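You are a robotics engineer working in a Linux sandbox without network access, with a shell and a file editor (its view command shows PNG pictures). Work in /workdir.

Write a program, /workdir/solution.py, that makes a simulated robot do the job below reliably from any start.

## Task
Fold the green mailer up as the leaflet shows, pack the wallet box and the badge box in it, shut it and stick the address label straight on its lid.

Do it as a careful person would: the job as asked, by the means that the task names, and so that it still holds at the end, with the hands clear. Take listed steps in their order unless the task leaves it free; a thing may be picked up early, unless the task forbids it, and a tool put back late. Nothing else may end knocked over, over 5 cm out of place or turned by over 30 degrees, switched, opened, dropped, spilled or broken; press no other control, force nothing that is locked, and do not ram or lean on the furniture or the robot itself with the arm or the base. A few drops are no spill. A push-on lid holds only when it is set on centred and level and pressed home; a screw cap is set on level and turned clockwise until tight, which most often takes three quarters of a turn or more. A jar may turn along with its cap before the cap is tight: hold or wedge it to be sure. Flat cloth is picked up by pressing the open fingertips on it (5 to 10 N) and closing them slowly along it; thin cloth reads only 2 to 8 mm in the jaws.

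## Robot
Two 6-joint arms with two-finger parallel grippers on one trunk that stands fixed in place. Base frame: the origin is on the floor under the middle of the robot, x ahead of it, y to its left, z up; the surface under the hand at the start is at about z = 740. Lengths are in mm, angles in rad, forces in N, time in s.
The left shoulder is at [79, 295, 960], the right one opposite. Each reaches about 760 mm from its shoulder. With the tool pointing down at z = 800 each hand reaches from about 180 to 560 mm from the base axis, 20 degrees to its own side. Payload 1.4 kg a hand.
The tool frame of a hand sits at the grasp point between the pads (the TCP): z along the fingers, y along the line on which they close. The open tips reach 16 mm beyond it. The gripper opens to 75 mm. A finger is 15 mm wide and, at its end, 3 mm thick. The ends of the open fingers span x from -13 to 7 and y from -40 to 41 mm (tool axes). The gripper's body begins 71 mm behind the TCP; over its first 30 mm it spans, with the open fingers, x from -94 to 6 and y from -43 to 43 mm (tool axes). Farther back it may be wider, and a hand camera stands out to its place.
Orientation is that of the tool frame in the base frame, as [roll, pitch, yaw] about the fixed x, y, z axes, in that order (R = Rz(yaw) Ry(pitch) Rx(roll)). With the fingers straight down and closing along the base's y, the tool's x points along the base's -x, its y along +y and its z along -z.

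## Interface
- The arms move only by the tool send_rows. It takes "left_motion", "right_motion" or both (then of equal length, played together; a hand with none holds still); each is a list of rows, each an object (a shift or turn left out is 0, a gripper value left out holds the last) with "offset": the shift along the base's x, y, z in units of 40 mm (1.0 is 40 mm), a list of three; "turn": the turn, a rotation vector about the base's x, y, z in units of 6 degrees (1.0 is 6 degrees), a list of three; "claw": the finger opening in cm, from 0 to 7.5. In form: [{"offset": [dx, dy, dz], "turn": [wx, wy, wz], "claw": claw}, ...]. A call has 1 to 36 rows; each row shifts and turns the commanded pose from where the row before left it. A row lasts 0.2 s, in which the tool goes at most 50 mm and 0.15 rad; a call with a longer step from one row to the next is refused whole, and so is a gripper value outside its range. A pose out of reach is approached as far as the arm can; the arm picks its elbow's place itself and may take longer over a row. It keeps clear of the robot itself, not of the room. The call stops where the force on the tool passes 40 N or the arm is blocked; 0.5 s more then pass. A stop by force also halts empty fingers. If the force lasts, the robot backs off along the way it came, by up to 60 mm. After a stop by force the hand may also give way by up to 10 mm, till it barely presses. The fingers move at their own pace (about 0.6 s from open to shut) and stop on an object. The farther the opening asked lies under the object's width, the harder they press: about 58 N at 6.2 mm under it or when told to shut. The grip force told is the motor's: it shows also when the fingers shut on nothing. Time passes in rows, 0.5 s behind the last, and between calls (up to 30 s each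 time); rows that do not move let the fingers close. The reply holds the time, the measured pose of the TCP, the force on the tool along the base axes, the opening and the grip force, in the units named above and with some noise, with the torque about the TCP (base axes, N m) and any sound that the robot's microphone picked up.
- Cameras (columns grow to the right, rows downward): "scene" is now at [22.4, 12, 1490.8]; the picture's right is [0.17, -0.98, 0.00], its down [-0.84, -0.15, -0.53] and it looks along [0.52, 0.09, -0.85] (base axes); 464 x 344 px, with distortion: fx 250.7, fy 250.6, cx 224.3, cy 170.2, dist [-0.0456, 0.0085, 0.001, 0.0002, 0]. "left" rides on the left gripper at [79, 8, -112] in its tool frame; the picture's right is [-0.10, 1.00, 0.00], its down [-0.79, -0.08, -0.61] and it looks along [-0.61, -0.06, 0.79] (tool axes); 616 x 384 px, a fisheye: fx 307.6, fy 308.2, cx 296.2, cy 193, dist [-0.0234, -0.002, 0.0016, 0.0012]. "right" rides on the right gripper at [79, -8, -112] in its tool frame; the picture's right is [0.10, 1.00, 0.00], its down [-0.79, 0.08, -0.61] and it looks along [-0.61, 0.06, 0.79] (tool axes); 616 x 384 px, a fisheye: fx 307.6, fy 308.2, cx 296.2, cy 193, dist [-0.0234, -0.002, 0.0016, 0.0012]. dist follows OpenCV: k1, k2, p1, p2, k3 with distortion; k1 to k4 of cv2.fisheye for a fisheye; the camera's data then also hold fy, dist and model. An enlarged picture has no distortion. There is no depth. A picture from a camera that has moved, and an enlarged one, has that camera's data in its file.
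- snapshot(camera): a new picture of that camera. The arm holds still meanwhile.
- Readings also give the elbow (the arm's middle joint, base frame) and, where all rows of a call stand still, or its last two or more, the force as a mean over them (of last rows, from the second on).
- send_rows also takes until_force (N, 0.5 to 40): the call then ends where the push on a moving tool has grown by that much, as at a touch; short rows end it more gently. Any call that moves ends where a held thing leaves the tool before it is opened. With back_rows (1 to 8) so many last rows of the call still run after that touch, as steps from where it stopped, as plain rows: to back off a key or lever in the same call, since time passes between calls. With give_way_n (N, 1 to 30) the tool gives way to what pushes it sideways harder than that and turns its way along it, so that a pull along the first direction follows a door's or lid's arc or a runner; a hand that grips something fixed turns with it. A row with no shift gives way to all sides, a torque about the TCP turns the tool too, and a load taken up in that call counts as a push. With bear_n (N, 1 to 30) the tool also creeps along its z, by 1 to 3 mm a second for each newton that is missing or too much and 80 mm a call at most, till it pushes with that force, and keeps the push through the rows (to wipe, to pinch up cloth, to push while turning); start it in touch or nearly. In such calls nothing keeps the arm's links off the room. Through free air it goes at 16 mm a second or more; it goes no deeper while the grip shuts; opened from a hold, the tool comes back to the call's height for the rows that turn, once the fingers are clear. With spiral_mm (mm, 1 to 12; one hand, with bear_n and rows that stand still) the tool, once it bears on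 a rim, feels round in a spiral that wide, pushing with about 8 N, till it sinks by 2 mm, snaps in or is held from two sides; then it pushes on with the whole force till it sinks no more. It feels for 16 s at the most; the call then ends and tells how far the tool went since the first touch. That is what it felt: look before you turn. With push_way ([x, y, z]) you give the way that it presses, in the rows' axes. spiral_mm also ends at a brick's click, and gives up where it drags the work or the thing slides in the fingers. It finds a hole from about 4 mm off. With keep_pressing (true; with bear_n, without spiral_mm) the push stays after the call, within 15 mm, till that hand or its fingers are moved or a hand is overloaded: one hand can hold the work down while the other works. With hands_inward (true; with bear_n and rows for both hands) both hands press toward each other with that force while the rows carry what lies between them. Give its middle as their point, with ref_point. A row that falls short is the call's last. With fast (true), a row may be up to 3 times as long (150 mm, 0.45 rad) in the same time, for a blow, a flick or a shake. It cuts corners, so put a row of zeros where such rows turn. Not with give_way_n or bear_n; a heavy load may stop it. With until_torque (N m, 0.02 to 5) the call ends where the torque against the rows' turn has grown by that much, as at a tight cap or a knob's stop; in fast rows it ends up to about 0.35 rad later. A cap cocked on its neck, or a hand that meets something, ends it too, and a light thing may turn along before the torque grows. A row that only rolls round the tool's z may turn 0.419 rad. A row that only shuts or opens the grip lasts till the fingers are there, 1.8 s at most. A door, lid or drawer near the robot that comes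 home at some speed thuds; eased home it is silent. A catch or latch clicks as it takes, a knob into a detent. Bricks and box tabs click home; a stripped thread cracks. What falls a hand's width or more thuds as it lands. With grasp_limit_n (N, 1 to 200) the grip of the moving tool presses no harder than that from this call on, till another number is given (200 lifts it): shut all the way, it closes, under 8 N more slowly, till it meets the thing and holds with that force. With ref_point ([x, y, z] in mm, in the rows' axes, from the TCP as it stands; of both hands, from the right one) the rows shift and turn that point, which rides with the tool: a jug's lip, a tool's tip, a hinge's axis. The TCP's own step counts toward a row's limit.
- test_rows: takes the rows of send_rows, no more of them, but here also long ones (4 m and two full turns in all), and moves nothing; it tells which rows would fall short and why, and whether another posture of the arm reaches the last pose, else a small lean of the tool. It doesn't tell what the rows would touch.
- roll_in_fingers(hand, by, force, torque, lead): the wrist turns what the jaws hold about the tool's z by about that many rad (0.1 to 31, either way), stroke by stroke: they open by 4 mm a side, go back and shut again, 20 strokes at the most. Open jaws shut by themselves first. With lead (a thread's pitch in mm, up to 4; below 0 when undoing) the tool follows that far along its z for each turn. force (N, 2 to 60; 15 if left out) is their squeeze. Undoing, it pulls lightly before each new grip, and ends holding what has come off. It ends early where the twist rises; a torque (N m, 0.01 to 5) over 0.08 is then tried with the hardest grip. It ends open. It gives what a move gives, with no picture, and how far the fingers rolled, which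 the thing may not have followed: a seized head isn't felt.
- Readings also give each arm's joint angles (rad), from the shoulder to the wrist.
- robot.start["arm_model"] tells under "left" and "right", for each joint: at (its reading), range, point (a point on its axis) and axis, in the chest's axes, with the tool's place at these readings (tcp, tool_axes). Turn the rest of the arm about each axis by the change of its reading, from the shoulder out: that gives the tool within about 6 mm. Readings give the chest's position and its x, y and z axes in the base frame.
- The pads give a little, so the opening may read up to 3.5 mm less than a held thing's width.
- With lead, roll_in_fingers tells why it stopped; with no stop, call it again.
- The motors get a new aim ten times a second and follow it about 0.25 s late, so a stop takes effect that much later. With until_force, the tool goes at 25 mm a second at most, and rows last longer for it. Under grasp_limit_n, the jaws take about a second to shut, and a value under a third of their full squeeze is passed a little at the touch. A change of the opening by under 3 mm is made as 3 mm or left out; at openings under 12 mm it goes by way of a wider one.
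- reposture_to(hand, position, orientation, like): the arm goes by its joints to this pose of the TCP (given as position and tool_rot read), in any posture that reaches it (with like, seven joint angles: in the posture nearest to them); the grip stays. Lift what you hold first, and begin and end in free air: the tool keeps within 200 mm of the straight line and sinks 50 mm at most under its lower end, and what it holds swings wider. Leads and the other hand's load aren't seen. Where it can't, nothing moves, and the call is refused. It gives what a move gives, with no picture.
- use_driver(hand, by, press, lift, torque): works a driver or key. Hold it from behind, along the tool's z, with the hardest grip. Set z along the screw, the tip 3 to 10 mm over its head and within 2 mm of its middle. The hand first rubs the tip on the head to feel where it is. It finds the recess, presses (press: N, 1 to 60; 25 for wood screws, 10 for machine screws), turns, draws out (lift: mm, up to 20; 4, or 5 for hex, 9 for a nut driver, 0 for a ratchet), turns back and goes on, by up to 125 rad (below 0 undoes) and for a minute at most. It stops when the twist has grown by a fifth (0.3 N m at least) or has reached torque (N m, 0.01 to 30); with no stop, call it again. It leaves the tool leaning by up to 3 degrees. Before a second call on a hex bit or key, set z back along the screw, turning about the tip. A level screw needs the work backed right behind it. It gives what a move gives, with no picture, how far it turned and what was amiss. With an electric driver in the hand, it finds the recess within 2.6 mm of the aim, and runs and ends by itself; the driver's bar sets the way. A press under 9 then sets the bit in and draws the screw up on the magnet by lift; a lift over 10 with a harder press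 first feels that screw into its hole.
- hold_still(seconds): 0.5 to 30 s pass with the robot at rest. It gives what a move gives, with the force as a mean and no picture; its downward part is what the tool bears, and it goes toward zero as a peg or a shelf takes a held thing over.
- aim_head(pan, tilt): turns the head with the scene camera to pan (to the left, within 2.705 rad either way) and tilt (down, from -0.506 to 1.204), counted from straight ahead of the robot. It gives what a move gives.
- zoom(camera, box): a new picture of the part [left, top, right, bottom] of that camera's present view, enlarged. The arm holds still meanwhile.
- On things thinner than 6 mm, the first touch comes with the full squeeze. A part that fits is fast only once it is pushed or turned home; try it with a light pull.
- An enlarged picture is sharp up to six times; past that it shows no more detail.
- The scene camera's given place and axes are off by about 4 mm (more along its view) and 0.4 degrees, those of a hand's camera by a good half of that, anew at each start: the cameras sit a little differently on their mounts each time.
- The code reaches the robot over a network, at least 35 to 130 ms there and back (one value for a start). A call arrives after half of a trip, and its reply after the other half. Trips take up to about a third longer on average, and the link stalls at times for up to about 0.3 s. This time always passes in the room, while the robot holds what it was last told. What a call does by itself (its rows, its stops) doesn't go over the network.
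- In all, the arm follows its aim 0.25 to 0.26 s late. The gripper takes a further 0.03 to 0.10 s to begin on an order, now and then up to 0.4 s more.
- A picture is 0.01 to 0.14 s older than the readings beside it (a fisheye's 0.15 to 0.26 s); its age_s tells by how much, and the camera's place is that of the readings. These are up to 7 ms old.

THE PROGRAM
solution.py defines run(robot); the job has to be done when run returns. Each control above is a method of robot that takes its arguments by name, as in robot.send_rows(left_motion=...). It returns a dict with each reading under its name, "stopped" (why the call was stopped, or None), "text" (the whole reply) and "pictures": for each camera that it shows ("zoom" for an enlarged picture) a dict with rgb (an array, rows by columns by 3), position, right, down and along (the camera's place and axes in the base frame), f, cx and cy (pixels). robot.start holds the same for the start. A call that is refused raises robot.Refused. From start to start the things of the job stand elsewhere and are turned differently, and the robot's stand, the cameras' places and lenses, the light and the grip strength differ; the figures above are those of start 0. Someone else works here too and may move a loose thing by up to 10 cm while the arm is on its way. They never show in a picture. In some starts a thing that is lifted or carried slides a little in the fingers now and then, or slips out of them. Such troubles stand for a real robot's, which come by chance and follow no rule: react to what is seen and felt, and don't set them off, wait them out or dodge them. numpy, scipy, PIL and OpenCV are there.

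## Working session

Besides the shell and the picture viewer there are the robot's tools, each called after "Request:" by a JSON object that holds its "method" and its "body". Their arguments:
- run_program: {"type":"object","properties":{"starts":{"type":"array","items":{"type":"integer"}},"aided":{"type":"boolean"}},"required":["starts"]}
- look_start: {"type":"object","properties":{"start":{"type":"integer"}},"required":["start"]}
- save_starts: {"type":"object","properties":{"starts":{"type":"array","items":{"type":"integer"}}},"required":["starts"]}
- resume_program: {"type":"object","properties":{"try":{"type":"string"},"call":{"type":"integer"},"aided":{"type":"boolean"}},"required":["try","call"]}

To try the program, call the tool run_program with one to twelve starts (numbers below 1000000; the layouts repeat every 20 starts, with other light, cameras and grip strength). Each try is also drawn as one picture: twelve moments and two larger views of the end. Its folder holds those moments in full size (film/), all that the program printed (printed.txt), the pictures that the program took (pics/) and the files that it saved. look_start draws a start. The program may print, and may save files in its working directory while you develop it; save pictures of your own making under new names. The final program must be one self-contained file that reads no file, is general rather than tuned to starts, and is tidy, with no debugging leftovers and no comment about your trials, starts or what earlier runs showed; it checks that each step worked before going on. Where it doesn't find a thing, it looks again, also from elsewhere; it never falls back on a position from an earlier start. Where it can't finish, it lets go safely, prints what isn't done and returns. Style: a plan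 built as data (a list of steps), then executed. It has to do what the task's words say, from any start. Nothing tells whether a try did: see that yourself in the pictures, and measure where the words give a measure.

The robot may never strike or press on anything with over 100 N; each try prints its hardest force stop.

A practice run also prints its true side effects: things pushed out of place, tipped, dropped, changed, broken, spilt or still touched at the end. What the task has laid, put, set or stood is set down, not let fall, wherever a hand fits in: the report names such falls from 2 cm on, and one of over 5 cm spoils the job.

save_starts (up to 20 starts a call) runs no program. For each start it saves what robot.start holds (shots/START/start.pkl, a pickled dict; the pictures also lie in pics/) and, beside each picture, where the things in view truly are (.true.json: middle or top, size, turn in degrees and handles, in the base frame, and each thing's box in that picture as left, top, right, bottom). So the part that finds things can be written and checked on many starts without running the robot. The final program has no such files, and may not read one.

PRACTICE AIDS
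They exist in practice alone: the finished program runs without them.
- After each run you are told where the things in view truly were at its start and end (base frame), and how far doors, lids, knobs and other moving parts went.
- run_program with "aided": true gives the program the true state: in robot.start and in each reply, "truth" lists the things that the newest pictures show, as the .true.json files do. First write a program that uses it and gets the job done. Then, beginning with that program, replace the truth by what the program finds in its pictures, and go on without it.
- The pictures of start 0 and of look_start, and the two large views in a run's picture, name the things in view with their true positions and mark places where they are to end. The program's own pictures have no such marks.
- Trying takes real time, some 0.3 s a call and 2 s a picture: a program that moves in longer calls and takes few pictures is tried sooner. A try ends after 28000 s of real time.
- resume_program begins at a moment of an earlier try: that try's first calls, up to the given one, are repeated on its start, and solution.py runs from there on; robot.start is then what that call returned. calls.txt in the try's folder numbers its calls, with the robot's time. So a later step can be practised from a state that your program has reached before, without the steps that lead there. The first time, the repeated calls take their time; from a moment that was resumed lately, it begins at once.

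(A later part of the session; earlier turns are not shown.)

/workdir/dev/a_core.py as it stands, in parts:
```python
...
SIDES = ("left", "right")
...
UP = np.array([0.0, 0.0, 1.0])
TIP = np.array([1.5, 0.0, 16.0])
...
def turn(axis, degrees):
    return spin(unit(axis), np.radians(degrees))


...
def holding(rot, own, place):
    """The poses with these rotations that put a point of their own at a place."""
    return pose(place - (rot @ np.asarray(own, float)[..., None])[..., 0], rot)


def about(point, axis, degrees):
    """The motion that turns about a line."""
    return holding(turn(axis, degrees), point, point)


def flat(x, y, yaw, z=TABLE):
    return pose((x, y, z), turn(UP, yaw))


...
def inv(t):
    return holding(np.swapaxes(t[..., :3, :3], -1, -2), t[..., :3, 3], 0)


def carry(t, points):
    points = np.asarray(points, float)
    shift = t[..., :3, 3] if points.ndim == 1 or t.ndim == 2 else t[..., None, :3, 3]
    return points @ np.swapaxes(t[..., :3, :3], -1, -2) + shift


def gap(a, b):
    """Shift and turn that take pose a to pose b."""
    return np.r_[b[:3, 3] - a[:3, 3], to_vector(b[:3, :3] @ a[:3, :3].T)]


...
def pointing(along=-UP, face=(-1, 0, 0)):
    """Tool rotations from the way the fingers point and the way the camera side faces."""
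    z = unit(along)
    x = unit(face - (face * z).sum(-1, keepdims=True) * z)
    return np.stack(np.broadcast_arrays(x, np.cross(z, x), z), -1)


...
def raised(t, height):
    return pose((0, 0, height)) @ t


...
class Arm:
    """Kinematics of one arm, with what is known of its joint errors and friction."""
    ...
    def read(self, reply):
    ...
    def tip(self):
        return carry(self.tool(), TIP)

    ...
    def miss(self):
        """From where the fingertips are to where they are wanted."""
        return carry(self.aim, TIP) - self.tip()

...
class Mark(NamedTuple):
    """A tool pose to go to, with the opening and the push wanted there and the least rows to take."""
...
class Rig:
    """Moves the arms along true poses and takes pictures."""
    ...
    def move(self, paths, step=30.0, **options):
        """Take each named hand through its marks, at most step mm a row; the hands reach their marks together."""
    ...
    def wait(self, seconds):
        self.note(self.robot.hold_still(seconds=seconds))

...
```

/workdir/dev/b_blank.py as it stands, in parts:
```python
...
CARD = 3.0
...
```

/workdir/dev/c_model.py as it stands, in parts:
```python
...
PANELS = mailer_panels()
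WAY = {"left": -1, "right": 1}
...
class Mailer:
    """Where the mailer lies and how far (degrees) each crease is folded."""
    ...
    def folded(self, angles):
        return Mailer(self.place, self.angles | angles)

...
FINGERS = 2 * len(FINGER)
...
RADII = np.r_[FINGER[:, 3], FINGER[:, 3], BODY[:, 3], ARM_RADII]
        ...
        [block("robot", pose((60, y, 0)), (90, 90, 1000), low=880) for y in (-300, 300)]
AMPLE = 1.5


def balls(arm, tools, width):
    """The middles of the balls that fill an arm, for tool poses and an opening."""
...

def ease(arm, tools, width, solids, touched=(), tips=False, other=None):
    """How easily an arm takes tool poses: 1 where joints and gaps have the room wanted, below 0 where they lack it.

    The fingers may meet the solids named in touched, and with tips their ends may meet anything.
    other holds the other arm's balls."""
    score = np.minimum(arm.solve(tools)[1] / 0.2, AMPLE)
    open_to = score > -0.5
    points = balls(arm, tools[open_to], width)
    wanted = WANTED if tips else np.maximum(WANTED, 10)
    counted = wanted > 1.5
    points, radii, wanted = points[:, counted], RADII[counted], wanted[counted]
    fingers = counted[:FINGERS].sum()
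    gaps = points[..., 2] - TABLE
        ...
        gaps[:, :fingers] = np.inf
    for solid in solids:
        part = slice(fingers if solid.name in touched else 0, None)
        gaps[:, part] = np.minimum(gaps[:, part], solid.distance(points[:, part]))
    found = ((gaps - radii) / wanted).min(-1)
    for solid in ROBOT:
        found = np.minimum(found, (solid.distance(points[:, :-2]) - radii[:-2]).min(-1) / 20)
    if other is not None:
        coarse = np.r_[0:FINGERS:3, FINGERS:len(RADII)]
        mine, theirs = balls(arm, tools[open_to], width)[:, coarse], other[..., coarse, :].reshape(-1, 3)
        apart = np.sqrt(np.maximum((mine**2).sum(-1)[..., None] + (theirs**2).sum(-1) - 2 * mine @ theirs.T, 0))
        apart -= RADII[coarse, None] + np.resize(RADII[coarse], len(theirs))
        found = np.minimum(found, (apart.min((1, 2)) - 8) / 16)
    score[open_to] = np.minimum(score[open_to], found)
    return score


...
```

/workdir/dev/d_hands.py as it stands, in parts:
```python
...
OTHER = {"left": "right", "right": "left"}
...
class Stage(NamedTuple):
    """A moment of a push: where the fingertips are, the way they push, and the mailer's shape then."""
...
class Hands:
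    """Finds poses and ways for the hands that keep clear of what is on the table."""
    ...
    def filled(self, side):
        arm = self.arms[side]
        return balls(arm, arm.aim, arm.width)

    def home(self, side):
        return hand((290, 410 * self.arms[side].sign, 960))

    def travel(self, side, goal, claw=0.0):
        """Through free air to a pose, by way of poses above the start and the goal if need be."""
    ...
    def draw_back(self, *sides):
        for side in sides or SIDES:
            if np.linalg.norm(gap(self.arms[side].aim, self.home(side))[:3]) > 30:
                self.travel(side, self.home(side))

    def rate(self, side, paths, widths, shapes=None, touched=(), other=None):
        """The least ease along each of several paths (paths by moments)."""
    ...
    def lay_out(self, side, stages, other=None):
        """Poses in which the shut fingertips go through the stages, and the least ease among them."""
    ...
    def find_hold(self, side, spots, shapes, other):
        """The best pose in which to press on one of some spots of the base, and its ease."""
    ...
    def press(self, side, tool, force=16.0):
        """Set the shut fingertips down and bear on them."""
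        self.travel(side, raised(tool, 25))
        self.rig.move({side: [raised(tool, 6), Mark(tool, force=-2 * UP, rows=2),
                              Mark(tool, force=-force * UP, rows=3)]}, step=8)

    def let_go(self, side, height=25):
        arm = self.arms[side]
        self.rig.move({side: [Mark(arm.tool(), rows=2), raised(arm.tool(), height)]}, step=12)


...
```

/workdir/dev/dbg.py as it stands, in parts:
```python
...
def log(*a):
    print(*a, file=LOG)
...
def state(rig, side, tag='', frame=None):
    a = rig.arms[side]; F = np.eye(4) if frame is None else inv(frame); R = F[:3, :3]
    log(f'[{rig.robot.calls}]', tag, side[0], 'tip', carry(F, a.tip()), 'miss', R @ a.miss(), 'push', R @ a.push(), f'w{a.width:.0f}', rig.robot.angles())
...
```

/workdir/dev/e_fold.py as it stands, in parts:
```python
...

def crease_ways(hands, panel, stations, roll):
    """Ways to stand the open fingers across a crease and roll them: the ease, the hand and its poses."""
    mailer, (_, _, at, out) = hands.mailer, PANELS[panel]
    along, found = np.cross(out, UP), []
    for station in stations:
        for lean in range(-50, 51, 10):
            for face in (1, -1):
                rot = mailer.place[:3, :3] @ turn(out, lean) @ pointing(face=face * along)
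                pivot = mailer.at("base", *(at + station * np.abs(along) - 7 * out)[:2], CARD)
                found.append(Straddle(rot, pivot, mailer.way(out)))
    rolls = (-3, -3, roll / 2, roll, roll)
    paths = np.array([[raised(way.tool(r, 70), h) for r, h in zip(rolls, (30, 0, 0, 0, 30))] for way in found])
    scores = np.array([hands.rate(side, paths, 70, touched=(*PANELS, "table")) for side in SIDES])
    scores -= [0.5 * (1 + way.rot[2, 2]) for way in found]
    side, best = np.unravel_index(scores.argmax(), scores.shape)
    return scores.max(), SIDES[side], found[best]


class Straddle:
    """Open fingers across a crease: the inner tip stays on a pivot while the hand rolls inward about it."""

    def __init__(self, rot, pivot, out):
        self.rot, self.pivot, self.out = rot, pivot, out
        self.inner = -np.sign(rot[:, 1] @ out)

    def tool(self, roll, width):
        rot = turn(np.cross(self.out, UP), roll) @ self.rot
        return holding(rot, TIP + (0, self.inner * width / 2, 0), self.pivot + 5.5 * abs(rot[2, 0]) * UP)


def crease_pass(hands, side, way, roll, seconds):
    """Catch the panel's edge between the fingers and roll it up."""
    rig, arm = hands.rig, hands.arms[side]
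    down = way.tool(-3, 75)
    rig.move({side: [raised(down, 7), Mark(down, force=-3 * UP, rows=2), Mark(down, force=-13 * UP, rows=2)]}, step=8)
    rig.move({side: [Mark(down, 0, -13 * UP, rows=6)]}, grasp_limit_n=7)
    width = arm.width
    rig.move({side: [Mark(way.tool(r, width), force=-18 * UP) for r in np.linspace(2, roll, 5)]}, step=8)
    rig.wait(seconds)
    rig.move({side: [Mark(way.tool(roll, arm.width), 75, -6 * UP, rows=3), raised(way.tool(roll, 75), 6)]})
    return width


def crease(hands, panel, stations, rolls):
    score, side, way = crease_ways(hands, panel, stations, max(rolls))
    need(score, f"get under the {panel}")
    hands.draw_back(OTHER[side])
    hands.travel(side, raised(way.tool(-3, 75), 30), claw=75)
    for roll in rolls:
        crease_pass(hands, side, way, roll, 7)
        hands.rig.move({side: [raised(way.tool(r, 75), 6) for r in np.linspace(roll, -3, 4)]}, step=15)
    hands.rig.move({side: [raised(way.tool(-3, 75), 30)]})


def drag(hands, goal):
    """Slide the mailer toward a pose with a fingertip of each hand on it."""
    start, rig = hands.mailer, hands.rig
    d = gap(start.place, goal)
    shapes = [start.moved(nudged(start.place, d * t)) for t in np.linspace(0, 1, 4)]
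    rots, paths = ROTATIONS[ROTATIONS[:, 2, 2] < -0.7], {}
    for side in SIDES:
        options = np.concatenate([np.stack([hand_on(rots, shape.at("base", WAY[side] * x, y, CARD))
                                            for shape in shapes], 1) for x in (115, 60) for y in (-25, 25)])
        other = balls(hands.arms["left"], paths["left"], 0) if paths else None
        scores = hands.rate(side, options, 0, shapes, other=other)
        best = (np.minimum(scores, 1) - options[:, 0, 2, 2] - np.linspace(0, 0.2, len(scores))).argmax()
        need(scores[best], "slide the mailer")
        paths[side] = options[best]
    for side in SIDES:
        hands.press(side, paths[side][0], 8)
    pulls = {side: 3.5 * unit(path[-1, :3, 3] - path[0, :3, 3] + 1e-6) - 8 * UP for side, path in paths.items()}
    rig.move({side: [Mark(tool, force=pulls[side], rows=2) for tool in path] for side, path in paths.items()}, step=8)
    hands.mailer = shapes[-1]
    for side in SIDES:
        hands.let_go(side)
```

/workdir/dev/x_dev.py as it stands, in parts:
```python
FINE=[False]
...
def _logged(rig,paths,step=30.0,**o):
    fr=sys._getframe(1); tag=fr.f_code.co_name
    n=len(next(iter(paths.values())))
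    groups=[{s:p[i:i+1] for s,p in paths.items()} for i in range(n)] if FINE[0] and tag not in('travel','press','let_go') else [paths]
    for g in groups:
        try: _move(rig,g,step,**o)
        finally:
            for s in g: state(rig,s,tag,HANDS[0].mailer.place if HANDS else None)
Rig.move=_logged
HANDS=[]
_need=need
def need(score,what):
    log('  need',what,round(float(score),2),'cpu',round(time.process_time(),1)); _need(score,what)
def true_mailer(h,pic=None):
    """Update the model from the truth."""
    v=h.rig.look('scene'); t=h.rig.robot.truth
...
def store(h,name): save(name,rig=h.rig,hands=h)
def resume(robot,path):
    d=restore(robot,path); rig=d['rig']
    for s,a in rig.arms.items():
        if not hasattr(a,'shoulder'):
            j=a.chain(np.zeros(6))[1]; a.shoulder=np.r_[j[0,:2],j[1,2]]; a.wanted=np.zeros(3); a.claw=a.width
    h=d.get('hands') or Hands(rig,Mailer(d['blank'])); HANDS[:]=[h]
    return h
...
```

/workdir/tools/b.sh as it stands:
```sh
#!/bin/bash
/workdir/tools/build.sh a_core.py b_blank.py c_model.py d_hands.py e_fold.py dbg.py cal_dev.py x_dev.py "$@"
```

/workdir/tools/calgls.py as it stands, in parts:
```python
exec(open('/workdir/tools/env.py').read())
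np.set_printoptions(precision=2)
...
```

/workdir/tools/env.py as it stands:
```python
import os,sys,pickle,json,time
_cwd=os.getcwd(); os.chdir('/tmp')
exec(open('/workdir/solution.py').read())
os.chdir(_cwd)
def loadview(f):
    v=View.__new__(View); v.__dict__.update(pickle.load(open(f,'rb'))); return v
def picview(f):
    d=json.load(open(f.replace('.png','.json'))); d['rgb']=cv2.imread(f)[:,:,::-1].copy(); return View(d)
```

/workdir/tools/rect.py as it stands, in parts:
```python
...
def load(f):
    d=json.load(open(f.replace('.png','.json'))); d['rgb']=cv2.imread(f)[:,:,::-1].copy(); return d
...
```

```bash
cd /workdir && cat > tools/l.sh <<'EOF'
#!/bin/bash
# compact view of the newest run's log
d=$(ls -d /workdir/runs/* | tail -${N:-1} | head -1); echo $d
sed -e 's/  */ /g' -e 's/\[ /[/g' -e 's/\.0\b//g' $d/log.txt | grep -v "${V:-zzzz}" | cut -c1-${W:-200}; tail -${T:-4} $d/printed.txt | cut -c1-200
EOF
chmod +x tools/l.sh; tools/l.sh
```

```text
/workdir/runs/023_start14
TRUE M=[406, 57, 741] -88 t0
 need slide the mailer 1.5 cpu 1.3
 need slide the mailer 1.5 cpu 2.4
[32] travel l tip [-115.2 -24.5 26.7] miss [0.2 -0.5 1.3] push [0.1 -0. -0.1] w0 M=[406, 57, 741] -88 t0
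[33] press l tip [-114.5 -25.5 1.7] miss [-0.5 0.5 1.3] push [0.2 -0.5 -7.4] w0 M=[406, 57, 742] -88 t0
[34] travel r tip [110.9 -20.9 25.2] miss [4.1 -4.1 2.8] push [-0. 0. -0.1] w0 M=[406, 57, 742] -88 t0
[35] press r tip [115.3 -29.4 1.4] miss [-0.3 4.4 1.6] push [-0.5 0.3 -7.7] w0 M=[406, 57, 742] -88 t0
[36] drag l tip [-82. -67.1 2.2] miss [-1.5 0.1 0.8] push [1.4 -1.6 -3.6] w0 M=[368, 29, 742] -89 t0
[36] drag r tip [145.5 -75.8 2.8] miss [0.9 2. 0.2] push [1.4 -1.2 -3.1] w0 M=[368, 29, 742] -89 t0
[37] let_go l tip [-113.7 -24. 28.2] miss [0.3 -1.1 -0.9] push [0.1 0. 0.7] w0 M=[368, 29, 742] -89 t0
[38] let_go r tip [113.2 -25.7 30.2] miss [1. -1.6 -2.5] push [0.1 0. 0.4] w0 M=[368, 29, 742] -89 t0
[39] travel l tip [-390.5 -70.7 220.5] miss [0.5 -1.3 -0.5] push [-0.1 -0.1 0.4] w0 M=[368, 29, 742] -89 t0
[40] travel r tip [431.5 -68.9 224. ] miss [-1.5 -3.1 -4. ] push [-0. 0. 0.5] w0 M=[368, 29, 742] -89 t0
TRUE M=[368, 29, 742] -89 t0
 need slide the mailer 1.5 cpu 5
 need slide the mailer 1.5 cpu 6.2
[43] travel l tip [-112. -29.9 24.8] miss [-3. 4.9 3.2] push [-0. -0.1 -0.7] w0 M=[368, 29, 742] -89 t0
[44] press l tip [-112.8 -27.4 1.5] miss [-2.2 2.4 1.5] push [0.2 -0.2 -7.6] w0 M=[368, 29, 742] -89 t0
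[45] travel r tip [114.1 -26.9 24.1] miss [0.9 1.9 3.9] push [-0. 0. -0.1] w0 M=[368, 29, 742] -89 t0
[46] press r tip [115.4 -30. 2. ] miss [-0.4 5. 1. ] push [-0.4 0.3 -7.8] w0 M=[368, 29, 742] -89 t0
[47] drag l tip [-108.6 -31. 2.2] miss [-1.3 0.9 0.8] push [1.6 -1.3 -3.5] w0 M=[364, 25, 742] -89 t0
[47] drag r tip [118.8 -35.9 2.7] miss [1.3 3. 0.3] push [1.4 -1.1 -3. ] w0 M=[364, 25, 742] -89 t0
[48] let_go l tip [-110.7 -26.6 26.9] miss [-3. 0.7 0.3] push [-0.1 0. 0.9] w0 M=[364, 25, 742] -89 t0
[49] let_go r tip [111.9 -26.8 26.9] miss [2.1 -1.2 0.8] push [0.2 0. 1.5] w0 M=[364, 25, 742] -89 t0
[50] travel l tip [-389.7 -72.1 220.9] miss [-0.3 0.1 -0.9] push [0.1 0.1 2.1] w0 M=[364, 25, 742] -89 t0
[51] travel r tip [428.3 -71.3 221.8] miss [1.7 -0.7 -1.8] push [0. -0.1 0.7] w0 M=[364, 25, 742] -89 t0
TRUE M=[364, 25, 742] -89 t0
saved placed at call 53
 need get under the front wall 1.38 cpu 7.7
[54] travel l tip [-43.4 -85.8 30.8] miss [-1.6 3.8 3.8] push [0.1 -0. -0.1] w75 M=[364, 25, 742] -89 t0
[55] crease_pass l tip [-43. -84.5 11.2] miss [-2. 2.5 0.4] push [0.3 -0. -0.3] w75 M=[364, 25, 742] -89 t0
[56] crease_pass l tip [-46.4 -86.6 3.2] miss [1.4 4.6 1.4] push [2.1 0.2 -4.7] w74 M=[364, 25, 742] -89 t0
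[57] crease_pass l tip [-49.7 -85.7 1.5] miss [4.7 3.8 3. ] push [2.4 -0.1 -14.2] w74 M=[364, 25, 742] -89 t0
[58] crease_pass l tip [-50.2 -82.5 1. ] miss [5.2 0.6 3.6] push [2. -0.8 -12.8] w58 M=[363, 26, 742] -89 t0
[59] crease_pass l tip [-49.8 -83.4 4.8] miss [4.8 9.8 2.7] push [0.7 0.1 -17.6] w55 FW=8.1 M=[363, 26, 741] -89 t0
[60] crease_pass l tip [-48.8 -80.9 11. ] miss [3.8 8.1 2.5] push [-0.5 -0.1 -15.3] w55 FW=18.2 M=[363, 26, 741] -89 t0
[61] crease_pass l tip [-48.1 -77.2 16.4] miss [3.1 6.4 2.6] push [-1.3 0. -14. ] w55 FW=29.7 M=[363, 26, 741] -89 t0
[62] crease_pass l tip [-48. -73.7 20.3] miss [3. 6.1 3.5] push [-1.2 0.4 -14.1] w55 FW=41.5 M=[363, 26, 741] -89 t0
[63] crease_pass l tip [-47.8 -69.3 24.1] miss [2.8 6. 3.6] push [-0.4 0.3 -14.8] w55 FW=53 M=[363, 26, 741] -89 t0
[65] crease_pass l tip [-46.2 -73.4 34.1] miss [1.2 11.3 -7.8] push [0.3 1.4 -5.9] w74 FW=27.7 M=[364, 26, 742] -89 t0
[66] crease_pass l tip [-46. -78.1 46.4] miss [1. 9.5 -6.4] push [0.3 1. -0.6] w75 FW=27.7 M=[364, 26, 742] -89 t0
[67] crease l tip [-44.8 -76. 45.2] miss [-0.2 7.4 -5.2] push [-0. 0.5 0. ] w75 FW=27.7 M=[364, 26, 742] -89 t0
[68] crease l tip [-45.3 -75.6 31.1] miss [0.3 -0.6 1. ] push [-0.3 0.2 0.2] w75 FW=27.7 M=[364, 26, 742] -89 t0
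[69] crease l tip [-45.4 -81.2 22.3] miss [0.4 0.4 -0.4] push [0.2 0.2 -0.5] w75 FW=27.7 M=[364, 26, 742] -89 t0
[70] crease l tip [-44.6 -81.3 10.8] miss [-0.4 -0.6 -0.2] push [0.4 0.6 -0.5] w75 FW=27.7 M=[364, 26, 742] -89 t0
[71] crease_pass l tip [-45.8 -82.7 10.2] miss [0.8 0.7 1.3] push [-0.7 -0.1 1.4] w75 FW=27.7 M=[364, 26, 742] -89 t0
[72] crease_pass l tip [-49.3 -84.5 3.6] miss [4.3 2.6 1. ] push [2.6 0.6 -6.3] w75 FW=27.7 M=[364, 26, 741] -89 t0
[73] crease_pass l tip [-50.8 -85.2 1.5] miss [5.8 3.2 3.1] push [2.3 0.1 -15.2] w75 FW=27.7 M=[364, 26, 741] -89 t0
[74] crease_pass l tip [-52.2 -72. 1.4] miss [7.2 -10. 3.2] push [1.2 -2. -10.9] w29 FW=53.9 M=[360, 27, 741] -88 t0
[75] crease_pass l tip [-52.3 -63.5 3.4] miss [7.3 4.3 3.6] push [1.2 -0.7 -17.1] w14 FW=78.7 M=[360, 27, 741] -88 t0
[76] crease_pass l tip [-52.1 -56.8 3.5] miss [7.1 -2. 6.5] push [-0.3 -1.2 -13.4] w3 FW=100.7 M=[360, 27, 741] -88 t0
[77] crease_pass l tip [-51.1 -52.8 3.8] miss [6.1 -4.9 8.9] push [-0.4 -1.4 -12.2] w3 FW=109.4 M=[361, 25, 741] -90 t0
[78] crease_pass l tip [-50.4 -49.5 5.2] miss [5.4 -6.5 9.6] push [1.2 -1. -13.2] w9 FW=113.9 M=[364, 24, 741] -91 t0
[79] crease_pass l tip [-49.5 -46.1 8.8] miss [4.5 -7.9 7.8] push [2.3 -1.3 -14.4] w16 FW=117.3 LOW=0.6 M=[370, 23, 741] -90 t0
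[81] crease_pass l tip [-47.8 -61.1 33.9] miss [2.8 11.8 -22.9] push [2.2 -0.3 -9.9] w74 FW=69.6 LOW=0.5 M=[372, 25, 741] -88 t0
[82] crease_pass l tip [-47. -74.8 35.9] miss [2. 6.2 4.1] push [-0.6 1.1 0.9] w75 BW=0.9 FW=69.5 LOW=0.4 M=[363, 23, 742] -88 t1
[83] crease l tip [-46.9 -74.8 35.6] miss [1.9 6.2 4.4] push [-0.6 1.3 1. ] w75 BW=0.8 FW=69.5 LOW=0.4 M=[363, 23, 742] -88 t1
[84] crease l tip [-43.8 -76.7 29.5] miss [-1.2 0.5 2.5] push [-0.8 0.7 1. ] w75 FW=69.4 M=[366, 23, 742] -88 t0
[85] crease l tip [-44.3 -81.2 20.6] miss [-0.7 0.4 1.3] push [-0.9 0.4 1. ] w75 FW=69.4 M=[366, 23, 742] -88 t0
[86] crease l tip [-44.5 -81.4 11.2] miss [-0.5 -0.5 -0.7] push [0.6 0.6 -0.9] w75 FW=69.4 M=[366, 23, 742] -88 t0
[87] crease_pass l tip [-45.5 -83.1 10.7] miss [0.5 1.1 0.9] push [-0.7 0. 1. ] w75 FW=69.4 M=[366, 23, 742] -88 t0
[88] crease_pass l tip [-49.5 -84.7 3.1] miss [4.5 2.8 1.4] push [2.3 0.6 -5.9] w75 FW=69.4 M=[366, 22, 742] -88 t0
[89] crease_pass l tip [-51.6 -84.3 1.7] miss [6.6 2.4 2.9] push [3. 0.5 -16.1] w75 FW=69.4 M=[366, 22, 742] -88 t0
[90] crease_pass l tip [-52.4 -61.6 2.6] miss [7.4 -20.3 2. ] push [0.5 -2.8 -9.2] w3 FW=81 M=[358, 24, 742] -87 t0
[91] crease_pass l tip [-52.6 -59.7 3.1] miss [7.6 13.9 3.5] push [1.8 -0. -18.7] w3 FW=93.3 M=[358, 24, 741] -87 t0
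[92] crease_pass l tip [-52.4 -59.1 4.1] miss [7.4 13.4 2.7] push [-0.2 -0.5 -15.7] w4 FW=103.1 M=[358, 24, 741] -87 t0
[93] crease_pass l tip [-51.5 -55.5 4.5] miss [6.5 9.8 2.2] push [0.2 -0.2 -14.9] w6 FW=110.3 LFE=0.5 M=[360, 23, 741] -88 t0
[94] crease_pass l tip [-52.4 -52.7 5.7] miss [7.4 7.2 0.9] push [1.9 -1.2 -15.8] w11 FW=114.2 LFE=1.5 M=[363, 22, 742] -90 t0
[95] crease_pass l tip [-50.4 -46.6 9.3] miss [5.4 1.2 -3. ] push [2.7 -1.1 -16.4] w18 FW=118 LFE=1.5 LOW=0.5 M=[371, 21, 741] -89 t0
[97] crease_pass l tip [-47.7 -59.3 34.6] miss [2.7 10.2 -23.8] push [2. 1.5 -9.9] w74 FW=71.1 LFE=1.2 M=[374, 22, 741] -87 t0
[98] crease_pass l tip [-43.2 -72.6 42.7] miss [-1.8 4. -2.7] push [0.2 0.8 -0.3] w75 BW=1.9 FW=71.1 LFE=1.2 M=[363, 15, 747] -88 t3
[99] crease l tip [-42.5 -72.2 41. ] miss [-2.5 3.6 -1. ] push [-0.1 0.3 0.1] w75 BW=2.2 FW=71.1 LFE=1.2 M=[365, 15, 745] -88 t3
[100] crease l tip [-44.8 -75.5 31.3] miss [-0.2 -0.7 0.7] push [-0.2 0.2 0.1] w75 FW=71 LFE=1.2 M=[367, 17, 742] -88 t0
[101] crease l tip [-45.1 -79. 21.2] miss [0.1 -1.7 0.8] push [-0.2 0.2 0.2] w75 FW=71 LFE=1.2 M=[367, 17, 742] -88 t0
[102] crease l tip [-46.8 -81.8 10.6] miss [1.8 -0.1 0. ] push [0.3 0.1 -0.4] w75 FW=71 LFE=1.2 M=[367, 17, 742] -88 t0
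[103] crease l tip [-47. -82. 34.8] miss [2. 0.1 -0.2] push [-0. -0. 0.1] w75 FW=71 LFE=1.2 M=[367, 17, 742] -88 t0
[104] travel l tip [-388.1 -71.6 223. ] miss [-1.3 1.8 -3. ] push [-0.1 0.1 0.9] w0 LFE=1.2 M=[368, 18, 742] -89 t0
TRUE LFE=1.2 M=[368, 18, 742] -89 t0
saved front at call 106
```

```bash
cd /workdir
python3 - <<'EOF'
s=open('dev/e_fold.py').read()
old=s[s.index('def crease_ways('):s.index('def drag(')]
s=s.replace(old,'''class Straddle:
    """The jaws set across a crease. Places are given outward from the crease and above the table."""

    def __init__(self, mailer, panel, station, lean, face):
        _, _, at, out = PANELS[panel]
        along = np.cross(out, UP)
        self.rot = mailer.place[:3, :3] @ turn(out, lean) @ pointing(face=face * along)
        self.foot, self.out = carry(mailer.place, at * (1, 1, 0) + station * np.abs(along)), mailer.way(out)
        self.inner = -np.sign(self.rot[:, 1] @ self.out)

    def tool(self, outward, height, roll, width):
        """The pose with the inner fingertip at a place and the hand rolled inward by so many degrees."""
        rot = turn(np.cross(self.out, UP), roll) @ self.rot
        place = self.foot + outward * self.out + (height + 5.5 * abs(rot[2, 0])) * UP
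        return holding(rot, TIP + (0, self.inner * width / 2, 0), place)

    def pinch(self, up, roll):
        """The pose that holds a panel so far up from its crease, rolled inward from upright."""
        upright = self.tool(-CARD / 2, up, 0, CARD)
        return about(self.foot + CARD / 2 * UP, np.cross(self.out, UP), roll) @ upright


def straddles(hands, side, panel, stations, path, shapes=None, touched=(*PANELS, "table")):
    """The ways to set the jaws across a crease, each with its ease, the best first."""
    ways = [Straddle(hands.mailer, panel, station, lean, face)
            for station in stations for lean in range(-50, 51, 10) for face in (1, -1)]
    tools, widths = np.array([[mark.tool for mark in path(way)] for way in ways]), [m.claw for m in path(ways[0])]
    scores = hands.rate(side, tools, widths, shapes, touched)
    merit = np.minimum(scores, 1.1) + [-0.6 * way.rot[2, 2] for way in ways]
    return [(merit[i], scores[i], side, ways[i]) for i in np.argsort(-merit)]


def best_straddle(hands, sides, panel, stations, path):
    _, score, side, way = max((straddles(hands, side, panel, stations, path)[0] for side in sides), key=lambda w: w[0])
    need(score, f"get under the {panel}")
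    hands.draw_back(OTHER[side])
    return side, way


def crease_path(way, roll=50):
    return [Mark(way.tool(-7, CARD + up, r, 70), 70) for up, r in ((30, -3), (0, -3), (0, roll / 2), (0, roll), (30, roll))]


def crease(hands, side, way, roll=50):
    """Press behind the crease with one fingertip, catch the panel's edge with the other and roll it up."""
    rig, arm = hands.rig, hands.arms[side]
    down = way.tool(-7, CARD, -3, 75)
    hands.travel(side, raised(down, 30), claw=75)
    rig.move({side: [raised(down, 7), Mark(down, force=-3 * UP, rows=2), Mark(down, force=-13 * UP, rows=2)]}, step=8)
    rig.move({side: [Mark(down, 0, -13 * UP, rows=6)]}, grasp_limit_n=7)
    rig.move({side: [Mark(way.tool(-7, CARD, r, arm.width), force=-18 * UP) for r in np.linspace(2, roll, 5)]}, step=8)
    rig.wait(7)
    rig.move({side: [Mark(way.tool(-7, CARD, roll, arm.width), force=-4 * UP), Mark(way.tool(-7, CARD, roll, 75), 75, rows=3)]
              + [way.tool(-7, CARD + 7, r, 75) for r in np.linspace(roll, -3, 4)]}, step=15)


def lift_edge(hands, panel, stations):
    """Bend a flat panel up far enough for a finger to get under it."""
    side, way = best_straddle(hands, SIDES, panel, stations, crease_path)
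    crease(hands, side, way)
    hands.rig.move({side: [way.tool(-7, 45, -3, 75)]})
    hands.mailer = hands.mailer.folded({panel: 26})


def raise_front(hands):
    def path(way):
        return crease_path(way) + [Mark(way.pinch(up, roll), CARD) for up, roll in ((20, 50), (20, 0), (80, -7))]

    side, way = best_straddle(hands, SIDES, "front wall", (-40, -28, 28, 40), path)
    rig = hands.rig
    if hands.mailer.angles["front wall"] < 20:
        crease(hands, side, way)
    else:
        hands.travel(side, way.tool(-7, 70, -3, 75), claw=75)
    down = way.tool(-7, CARD, -3, 75)
    rig.move({side: [raised(down, 7), Mark(down, force=-3 * UP, rows=2), Mark(down, force=-10 * UP, rows=2)]}, step=8)
    rig.move({side: [Mark(way.tool(-3, CARD, -3, CARD), 0, -10 * UP, rows=12, gradual=True)]}, grasp_limit_n=25)
    rig.move({side: [Mark(way.pinch(CARD, 0), 12, rows=3), way.pinch(20, 0), Mark(way.pinch(20, 0), 0, rows=5)]}, step=8)
    rig.move({side: [Mark(way.pinch(20, r), force=-3 * UP) for r in np.linspace(10, 51, 5)]}, step=12)
    rig.wait(10)
    rig.move({side: [way.pinch(20, r) for r in np.linspace(40, -7, 5)]
              + [Mark(way.pinch(20, -7), 25, rows=3), way.pinch(80, -7)]}, step=15)
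    hands.mailer = hands.mailer.folded({"front wall": 82})


def under(mailer, out, least):
    """The rule for a finger that goes in under an edge: thin side up, and leaning outward by at least so much."""
    out = mailer.way(out)

    def fit(rots):
        slope = np.degrees(np.arctan2(-rots[:, :, 2] @ out, -rots[:, 2, 2]))
        upper = np.cos(np.radians(slope))[:, None] * -out + np.sin(np.radians(slope))[:, None] * UP
        return np.minimum(1 + (slope - least) / 8, 1 + (0.25 - np.abs((rots[:, :, 0] * upper).sum(1))) / 0.2)

    return fit


def push(hands, side, stages, spots, what, seconds=9, back=1):
    """One hand holds the base down while the other pushes through the stages, waits, and goes part of the way back."""
    holder, shapes = OTHER[side], [stage.mailer for stage in stages]
    tools, score = hands.lay_out(side, stages)
    hold, room = hands.find_hold(holder, spots, shapes, balls(hands.arms[side], tools, 0))
    if room < 0.8:
        hold, room = hands.find_hold(holder, spots, shapes, balls(hands.arms[side], tools[-back - 1:], 0)[:, :FINGERS])
        tools, score = hands.lay_out(side, stages, balls(hands.arms[holder], hold, 0))
    need(min(score, room), what)
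    if np.linalg.norm(hands.arms[holder].wanted) < 5 or np.linalg.norm(gap(hands.arms[holder].aim, hold)) > 0.01:
        if np.linalg.norm(hands.arms[holder].wanted) > 5:
            hands.let_go(holder)
        if ease(hands.arms[holder], raised(hold, 25)[None], 0, [], other=hands.filled(side))[0] < 1:
            hands.draw_back(side)
        hands.press(holder, hold)
    hands.travel(side, tools[0])
    hands.rig.move({side: [Mark(tool, force=stage.way) for tool, stage in zip(tools[1:-back], stages[1:])]}, step=9)
    hands.rig.wait(seconds)
    hands.rig.move({side: list(tools[-back:])}, step=15)
    hands.mailer = stages[-1].mailer


def on_panel(mailer, angles, panel, x, y, off=0.0, **more):
    """The stage in which the fingertips push on a panel's outer face, or stand off from it."""
    shape = mailer.folded(angles)
    return Stage(shape.at(panel, x, y, -off), shape.way(UP, panel), shape, **more)


def raise_back(hands, side):
    m, way, wing = hands.mailer, WAY[side], side + " wing"
    edge, riding = under(m, (way, 0, 0), 48), (wing, "lid")

    def below(x, y, z, angles):
        return Stage(m.at("base", way * x, y, z), UP * 0, m.folded(angles), riding, edge)

    stages = [below(140, 168, 14, {}), below(125, 168, 6, {}), below(100, 166, 6, {wing: 35}),
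              below(75, 160, 10, {wing: 50, "back wall": 5, "lid": 3})]
    stages += [on_panel(m, {"back wall": a, "lid": b, wing: 45}, "lid", way * 45, y, off, touched=riding, fit=fit)
               for a, b, y, off, fit in ((15, 8, 148, 12, edge), (30, 12, 140, 10, edge), (48, 15, 130, 8, None))]
    rest = {"lid": 8, wing: 26}
    stages += [on_panel(m, {"back wall": a} | rest, "back wall", way * 45, y, off)
               for a, y, off in ((68, 108, 3), (90, 100, 0), (115, 98, 0), (142, 98, 0), (110, 98, 4), (80, 98, 25))]
    spots = [(-way * x, y) for x in (60, 45, 68) for y in (-15, -28, 0)]
    push(hands, side, stages, spots, "raise the back wall", 10, back=2)


def fold_ear(hands, side, end):
    m, ear, way, sign = hands.mailer, f"{side} {end} ear", WAY[side], -1 if end == "front" else 1
    start = m.angles[ear]
    steps = [(start, 18), (start, 2)] + [(a, 0) for a in (30, 60, 90, 115, 140) if a > start + 10] + [(110, 4), (80, 18)]
    stages = [on_panel(m, {ear: a}, ear, way * 113, sign * 75, off) for a, off in steps]
    spots = [(-way * x, y) for x in (25, 45, 5) for y in (0, -20, 20)]
    push(hands, side, stages, spots, f"fold the {ear}", back=2)


def wall_path(way):
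    """Under a side wall, up with it, over its top, and down astride it: places from the outer wall's crease."""
    return [Mark(way.tool(x, z, -tilt, width), width, gradual=True) for x, z, tilt, width in WALL_PATH]


WALL_PATH = [(140, 14, 50, 0), (125, 6, 50, 0), (108, 7, 50, 0), (95, 20, 48, 0), (77, 35, 45, 0), (47, 40, 40, 0),
             (22, 45, 35, 0), (4, 48, 30, 0), (4, 72, 25, 35), (-13, 86, 15, 62), (-35, 80, 5, 72), (-43, 62, 0, 62),
             (-35, 42, 0, 45), (-21, 28, 0, 26), (-8.5, 24, 0, 10), (-15, 24, 0, 24), (-15, 85, 0, 24)]


def close_side(hands, side):
    m, rig, holder = hands.mailer, hands.rig, OTHER[side]
    walls = [f"{side} {name}" for name in ("outer wall", "wall top", "inner wall")]
    shut = m.folded(dict.fromkeys(walls, 90))
    touched = (*walls, f"{side} front ear", f"{side} back ear", "table")
    spots = [(-WAY[side] * x, y) for x in (25, 10, 40, 55) for y in (0, -20, 20)]
    shapes, options = [m] * 7 + [shut] * (len(WALL_PATH) - 7), []
    for _, score, _, way in straddles(hands, side, walls[0], (0, -10, 10), wall_path, shapes, touched)[:6]:
        filled = np.array([balls(hands.arms[side], mark.tool, mark.claw) for mark in wall_path(way)[6:]])
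        hold, room = hands.find_hold(holder, spots, [m], filled)
        options.append((min(score, room, 0.9), -len(options), way, hold))
        if options[-1][0] >= 0.9:
            break
    score, _, way, hold = max(options, key=lambda option: option[:2])
    need(score, f"close the {side} side")
    marks = wall_path(way)
    hands.draw_back(side)
    hands.press(holder, hold)
    hands.travel(side, marks[0].tool)
    rig.move({side: marks[1:8]}, step=9, grasp_limit_n=25)
    rig.wait(3)
    rig.move({side: marks[8:-3] + [marks[-3]._replace(claw=0), Mark(marks[-3].tool, rows=5)]}, step=7)
    rig.wait(2)
    rig.move({side: marks[-2:]}, step=12)
    hands.let_go(holder)
    hands.mailer = shut


''')
open('dev/e_fold.py','w').write(s)
s=open('dev/x_dev.py').read()
s=s.replace("for s in g: state(rig,s,tag,HANDS[0].mailer.place if HANDS else None)","""for s in g:
                if tag not in('travel','let_go','press') or np.linalg.norm(rig.arms[s].miss())>9: brief(rig,s,tag)""")
s=s.replace("Rig.move=_logged","""Rig.move=_logged
_last=['']
def brief(rig,side,tag):
    a=rig.arms[side]; F=inv(HANDS[0].mailer.place) if HANDS else np.eye(4); R=F[:3,:3]; I=lambda v:','.join(str(int(round(x))) for x in v)
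    now=set(re.sub(r'\\.\\d','',rig.robot.angles()).replace(', ',',').replace('] ',']').split()); d=' '.join(sorted(now-set(_last[0]))); _last[0]=now
    log(rig.robot.calls,tag[:5],side[0],I(carry(F,a.tip())),'m'+I(R@a.miss()),'f'+I(R@a.push()),f'w{a.width:.0f}',d)
import re""")
s=s.replace("if not hasattr(a,'shoulder'):","if not hasattr(a,'wanted'):")
open('dev/x_dev.py','w').write(s)
EOF
cat > dev/e15.py <<'EOF'
def run(robot):
    h=resume(robot,'023_start14/placed'); FINE[0]=True
    raise_front(h); h.draw_back(); true_mailer(h,'front'); store(h,'front')
    FINE[0]=False
    lift_edge(h,'left wing',(5,15)); h.draw_back(); true_mailer(h,'wing'); store(h,'wing')
    FINE[0]=True
    raise_back(h,'left'); h.let_go('right'); h.draw_back(); true_mailer(h,'back'); store(h,'back')
EOF
tools/b.sh e15.py
cat > tools/dry.py <<'EOF'
# dry run of the planners, no robot: python3 tools/dry.py 'code'
exec(open('/workdir/tools/env.py').read())
st=pickle.load(open(f'/workdir/shots/14/start.pkl','rb'))
class R:
    start=st; calls=0
    def angles(s): return ''
rig=Rig(R())
def fake(paths,step=30,**o):
    for s,p in paths.items():
        a=rig.arms[s]
        for m in p:
            m=m if isinstance(m,Mark) else Mark(m); a.aim=m.tool; a.wanted=np.array(m.force,float)
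            if m.claw is not None: a.width=a.claw=max(m.claw,0)
rig.move=fake; rig.wait=lambda s:None
Arm.tool=lambda a:a.aim
Arm.learn_friction=lambda a:None
NEEDS=[]
def need(score,what): NEEDS.append((what,round(float(score),2)))
def H(x,y,yaw=-90,**ang):
    h=Hands(rig,Mailer(flat(x,y,yaw),{k.replace('_',' '):v for k,v in ang.items()}))
    for s,a in rig.arms.items(): a.aim=h.home(s); a.width=0; a.wanted=np.zeros(3)
    return h
exec(sys.argv[1])
EOF
python3 tools/dry.py '
h=H(364,25); t=time.time()
raise_front(h); lift_edge(h,"left wing",(5,15)); raise_back(h,"left"); print(NEEDS,time.time()-t)
for s in SIDES:
    for e in ("back","front"): fold_ear(h,s,e)
for s in SIDES: lift_edge(h,s+" inner wall",(-25,25)); close_side(h,s)
print(NEEDS,time.time()-t)'
```

```text
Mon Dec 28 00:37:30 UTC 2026Traceback (most recent call last):
  File "/workdir/tools/dry.py", line 23, in <module>
    exec(sys.argv[1])
    ~~~~^^^^^^^^^^^^^
  File "<string>", line 3, in <module>
  File "<string>", line 1021, in raise_back
  File "<string>", line 984, in push
  File "<string>", line 844, in find_hold
  File "<string>", line 713, in ease
IndexError: index 46 is out of bounds for axis 1 with size 46
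```

```bash
cd /workdir && python3 - <<'EOF'
s=open('dev/c_model.py').read()
old=s[s.index("        coarse = np.r_[0:FINGERS:3"):s.index("        found = np.minimum(found, (apart")]
s=s.replace(old,'''        mine, theirs = balls(arm, tools[open_to], width)[:, COARSE], other[:, :3]
        apart = np.sqrt(np.maximum((mine**2).sum(-1)[..., None] + (theirs**2).sum(-1) - 2 * mine @ theirs.T, 0))
        apart -= RADII[COARSE, None] + other[:, 3]
''')
s=s.replace('''def ease(''','''def filling(arm, tools, width=0.0):
    """Balls (x, y, z, radius) that fill an arm in all of some poses."""
    points = balls(arm, tools, width)[..., COARSE, :].reshape(-1, 3)
    return np.c_[points, np.resize(RADII[COARSE], len(points))]


def ease(''')
s=s.replace("AMPLE = 1.5\n","COARSE = np.r_[0:FINGERS:3, FINGERS:len(RADII)]\nAMPLE = 1.5\n").replace("other holds the other arm's balls.","other is the other arm's filling.")
open('dev/c_model.py','w').write(s)
s=open('dev/d_hands.py').read()
s=s.replace("return balls(arm, arm.aim, arm.width)","return filling(arm, arm.aim, arm.width)")
open('dev/d_hands.py','w').write(s)
s=open('dev/e_fold.py').read()
s=s.replace("balls(hands.arms[side], tools[-back - 1:], 0)[:, :FINGERS])","np.array([[*stage.tip, 25] for stage in stages]))")
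s=s.replace("balls(hands.arms[side], tools, 0)","filling(hands.arms[side], tools)").replace("balls(hands.arms[holder], hold, 0)","filling(hands.arms[holder], hold)")
s=s.replace("np.array([balls(hands.arms[side], mark.tool, mark.claw) for","np.vstack([filling(hands.arms[side], mark.tool, mark.claw) for").replace('balls(hands.arms["left"], paths["left"], 0)','filling(hands.arms["left"], paths["left"])')
open('dev/e_fold.py','w').write(s)
EOF
tools/b.sh e15.py; python3 tools/dry.py '
h=H(364,25); t=time.time()
raise_front(h); lift_edge(h,"left wing",(5,15)); raise_back(h,"left"); print(NEEDS,time.time()-t)
for s in SIDES:
    for e in ("back","front"): fold_ear(h,s,e)
for s in SIDES: lift_edge(h,s+" inner wall",(-25,25)); close_side(h,s)
print(NEEDS,time.time()-t)'
```

```text
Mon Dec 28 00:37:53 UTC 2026
[('get under the front wall', 1.19), ('get under the left wing', 1.5), ('raise the back wall', -0.31)] 15.055877685546875
[('get under the front wall', 1.19), ('get under the left wing', 1.5), ('raise the back wall', -0.31), ('fold the left back ear', 0.68), ('fold the left front ear', 0.74), ('fold the right back ear', 1.24), ('fold the right front ear', 0.63), ('get under the left inner wall', -0.1), ('close the left side', 0.86), ('get under the right inner wall', -0.1), ('close the right side', 0.56)] 79.73998689651489
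```

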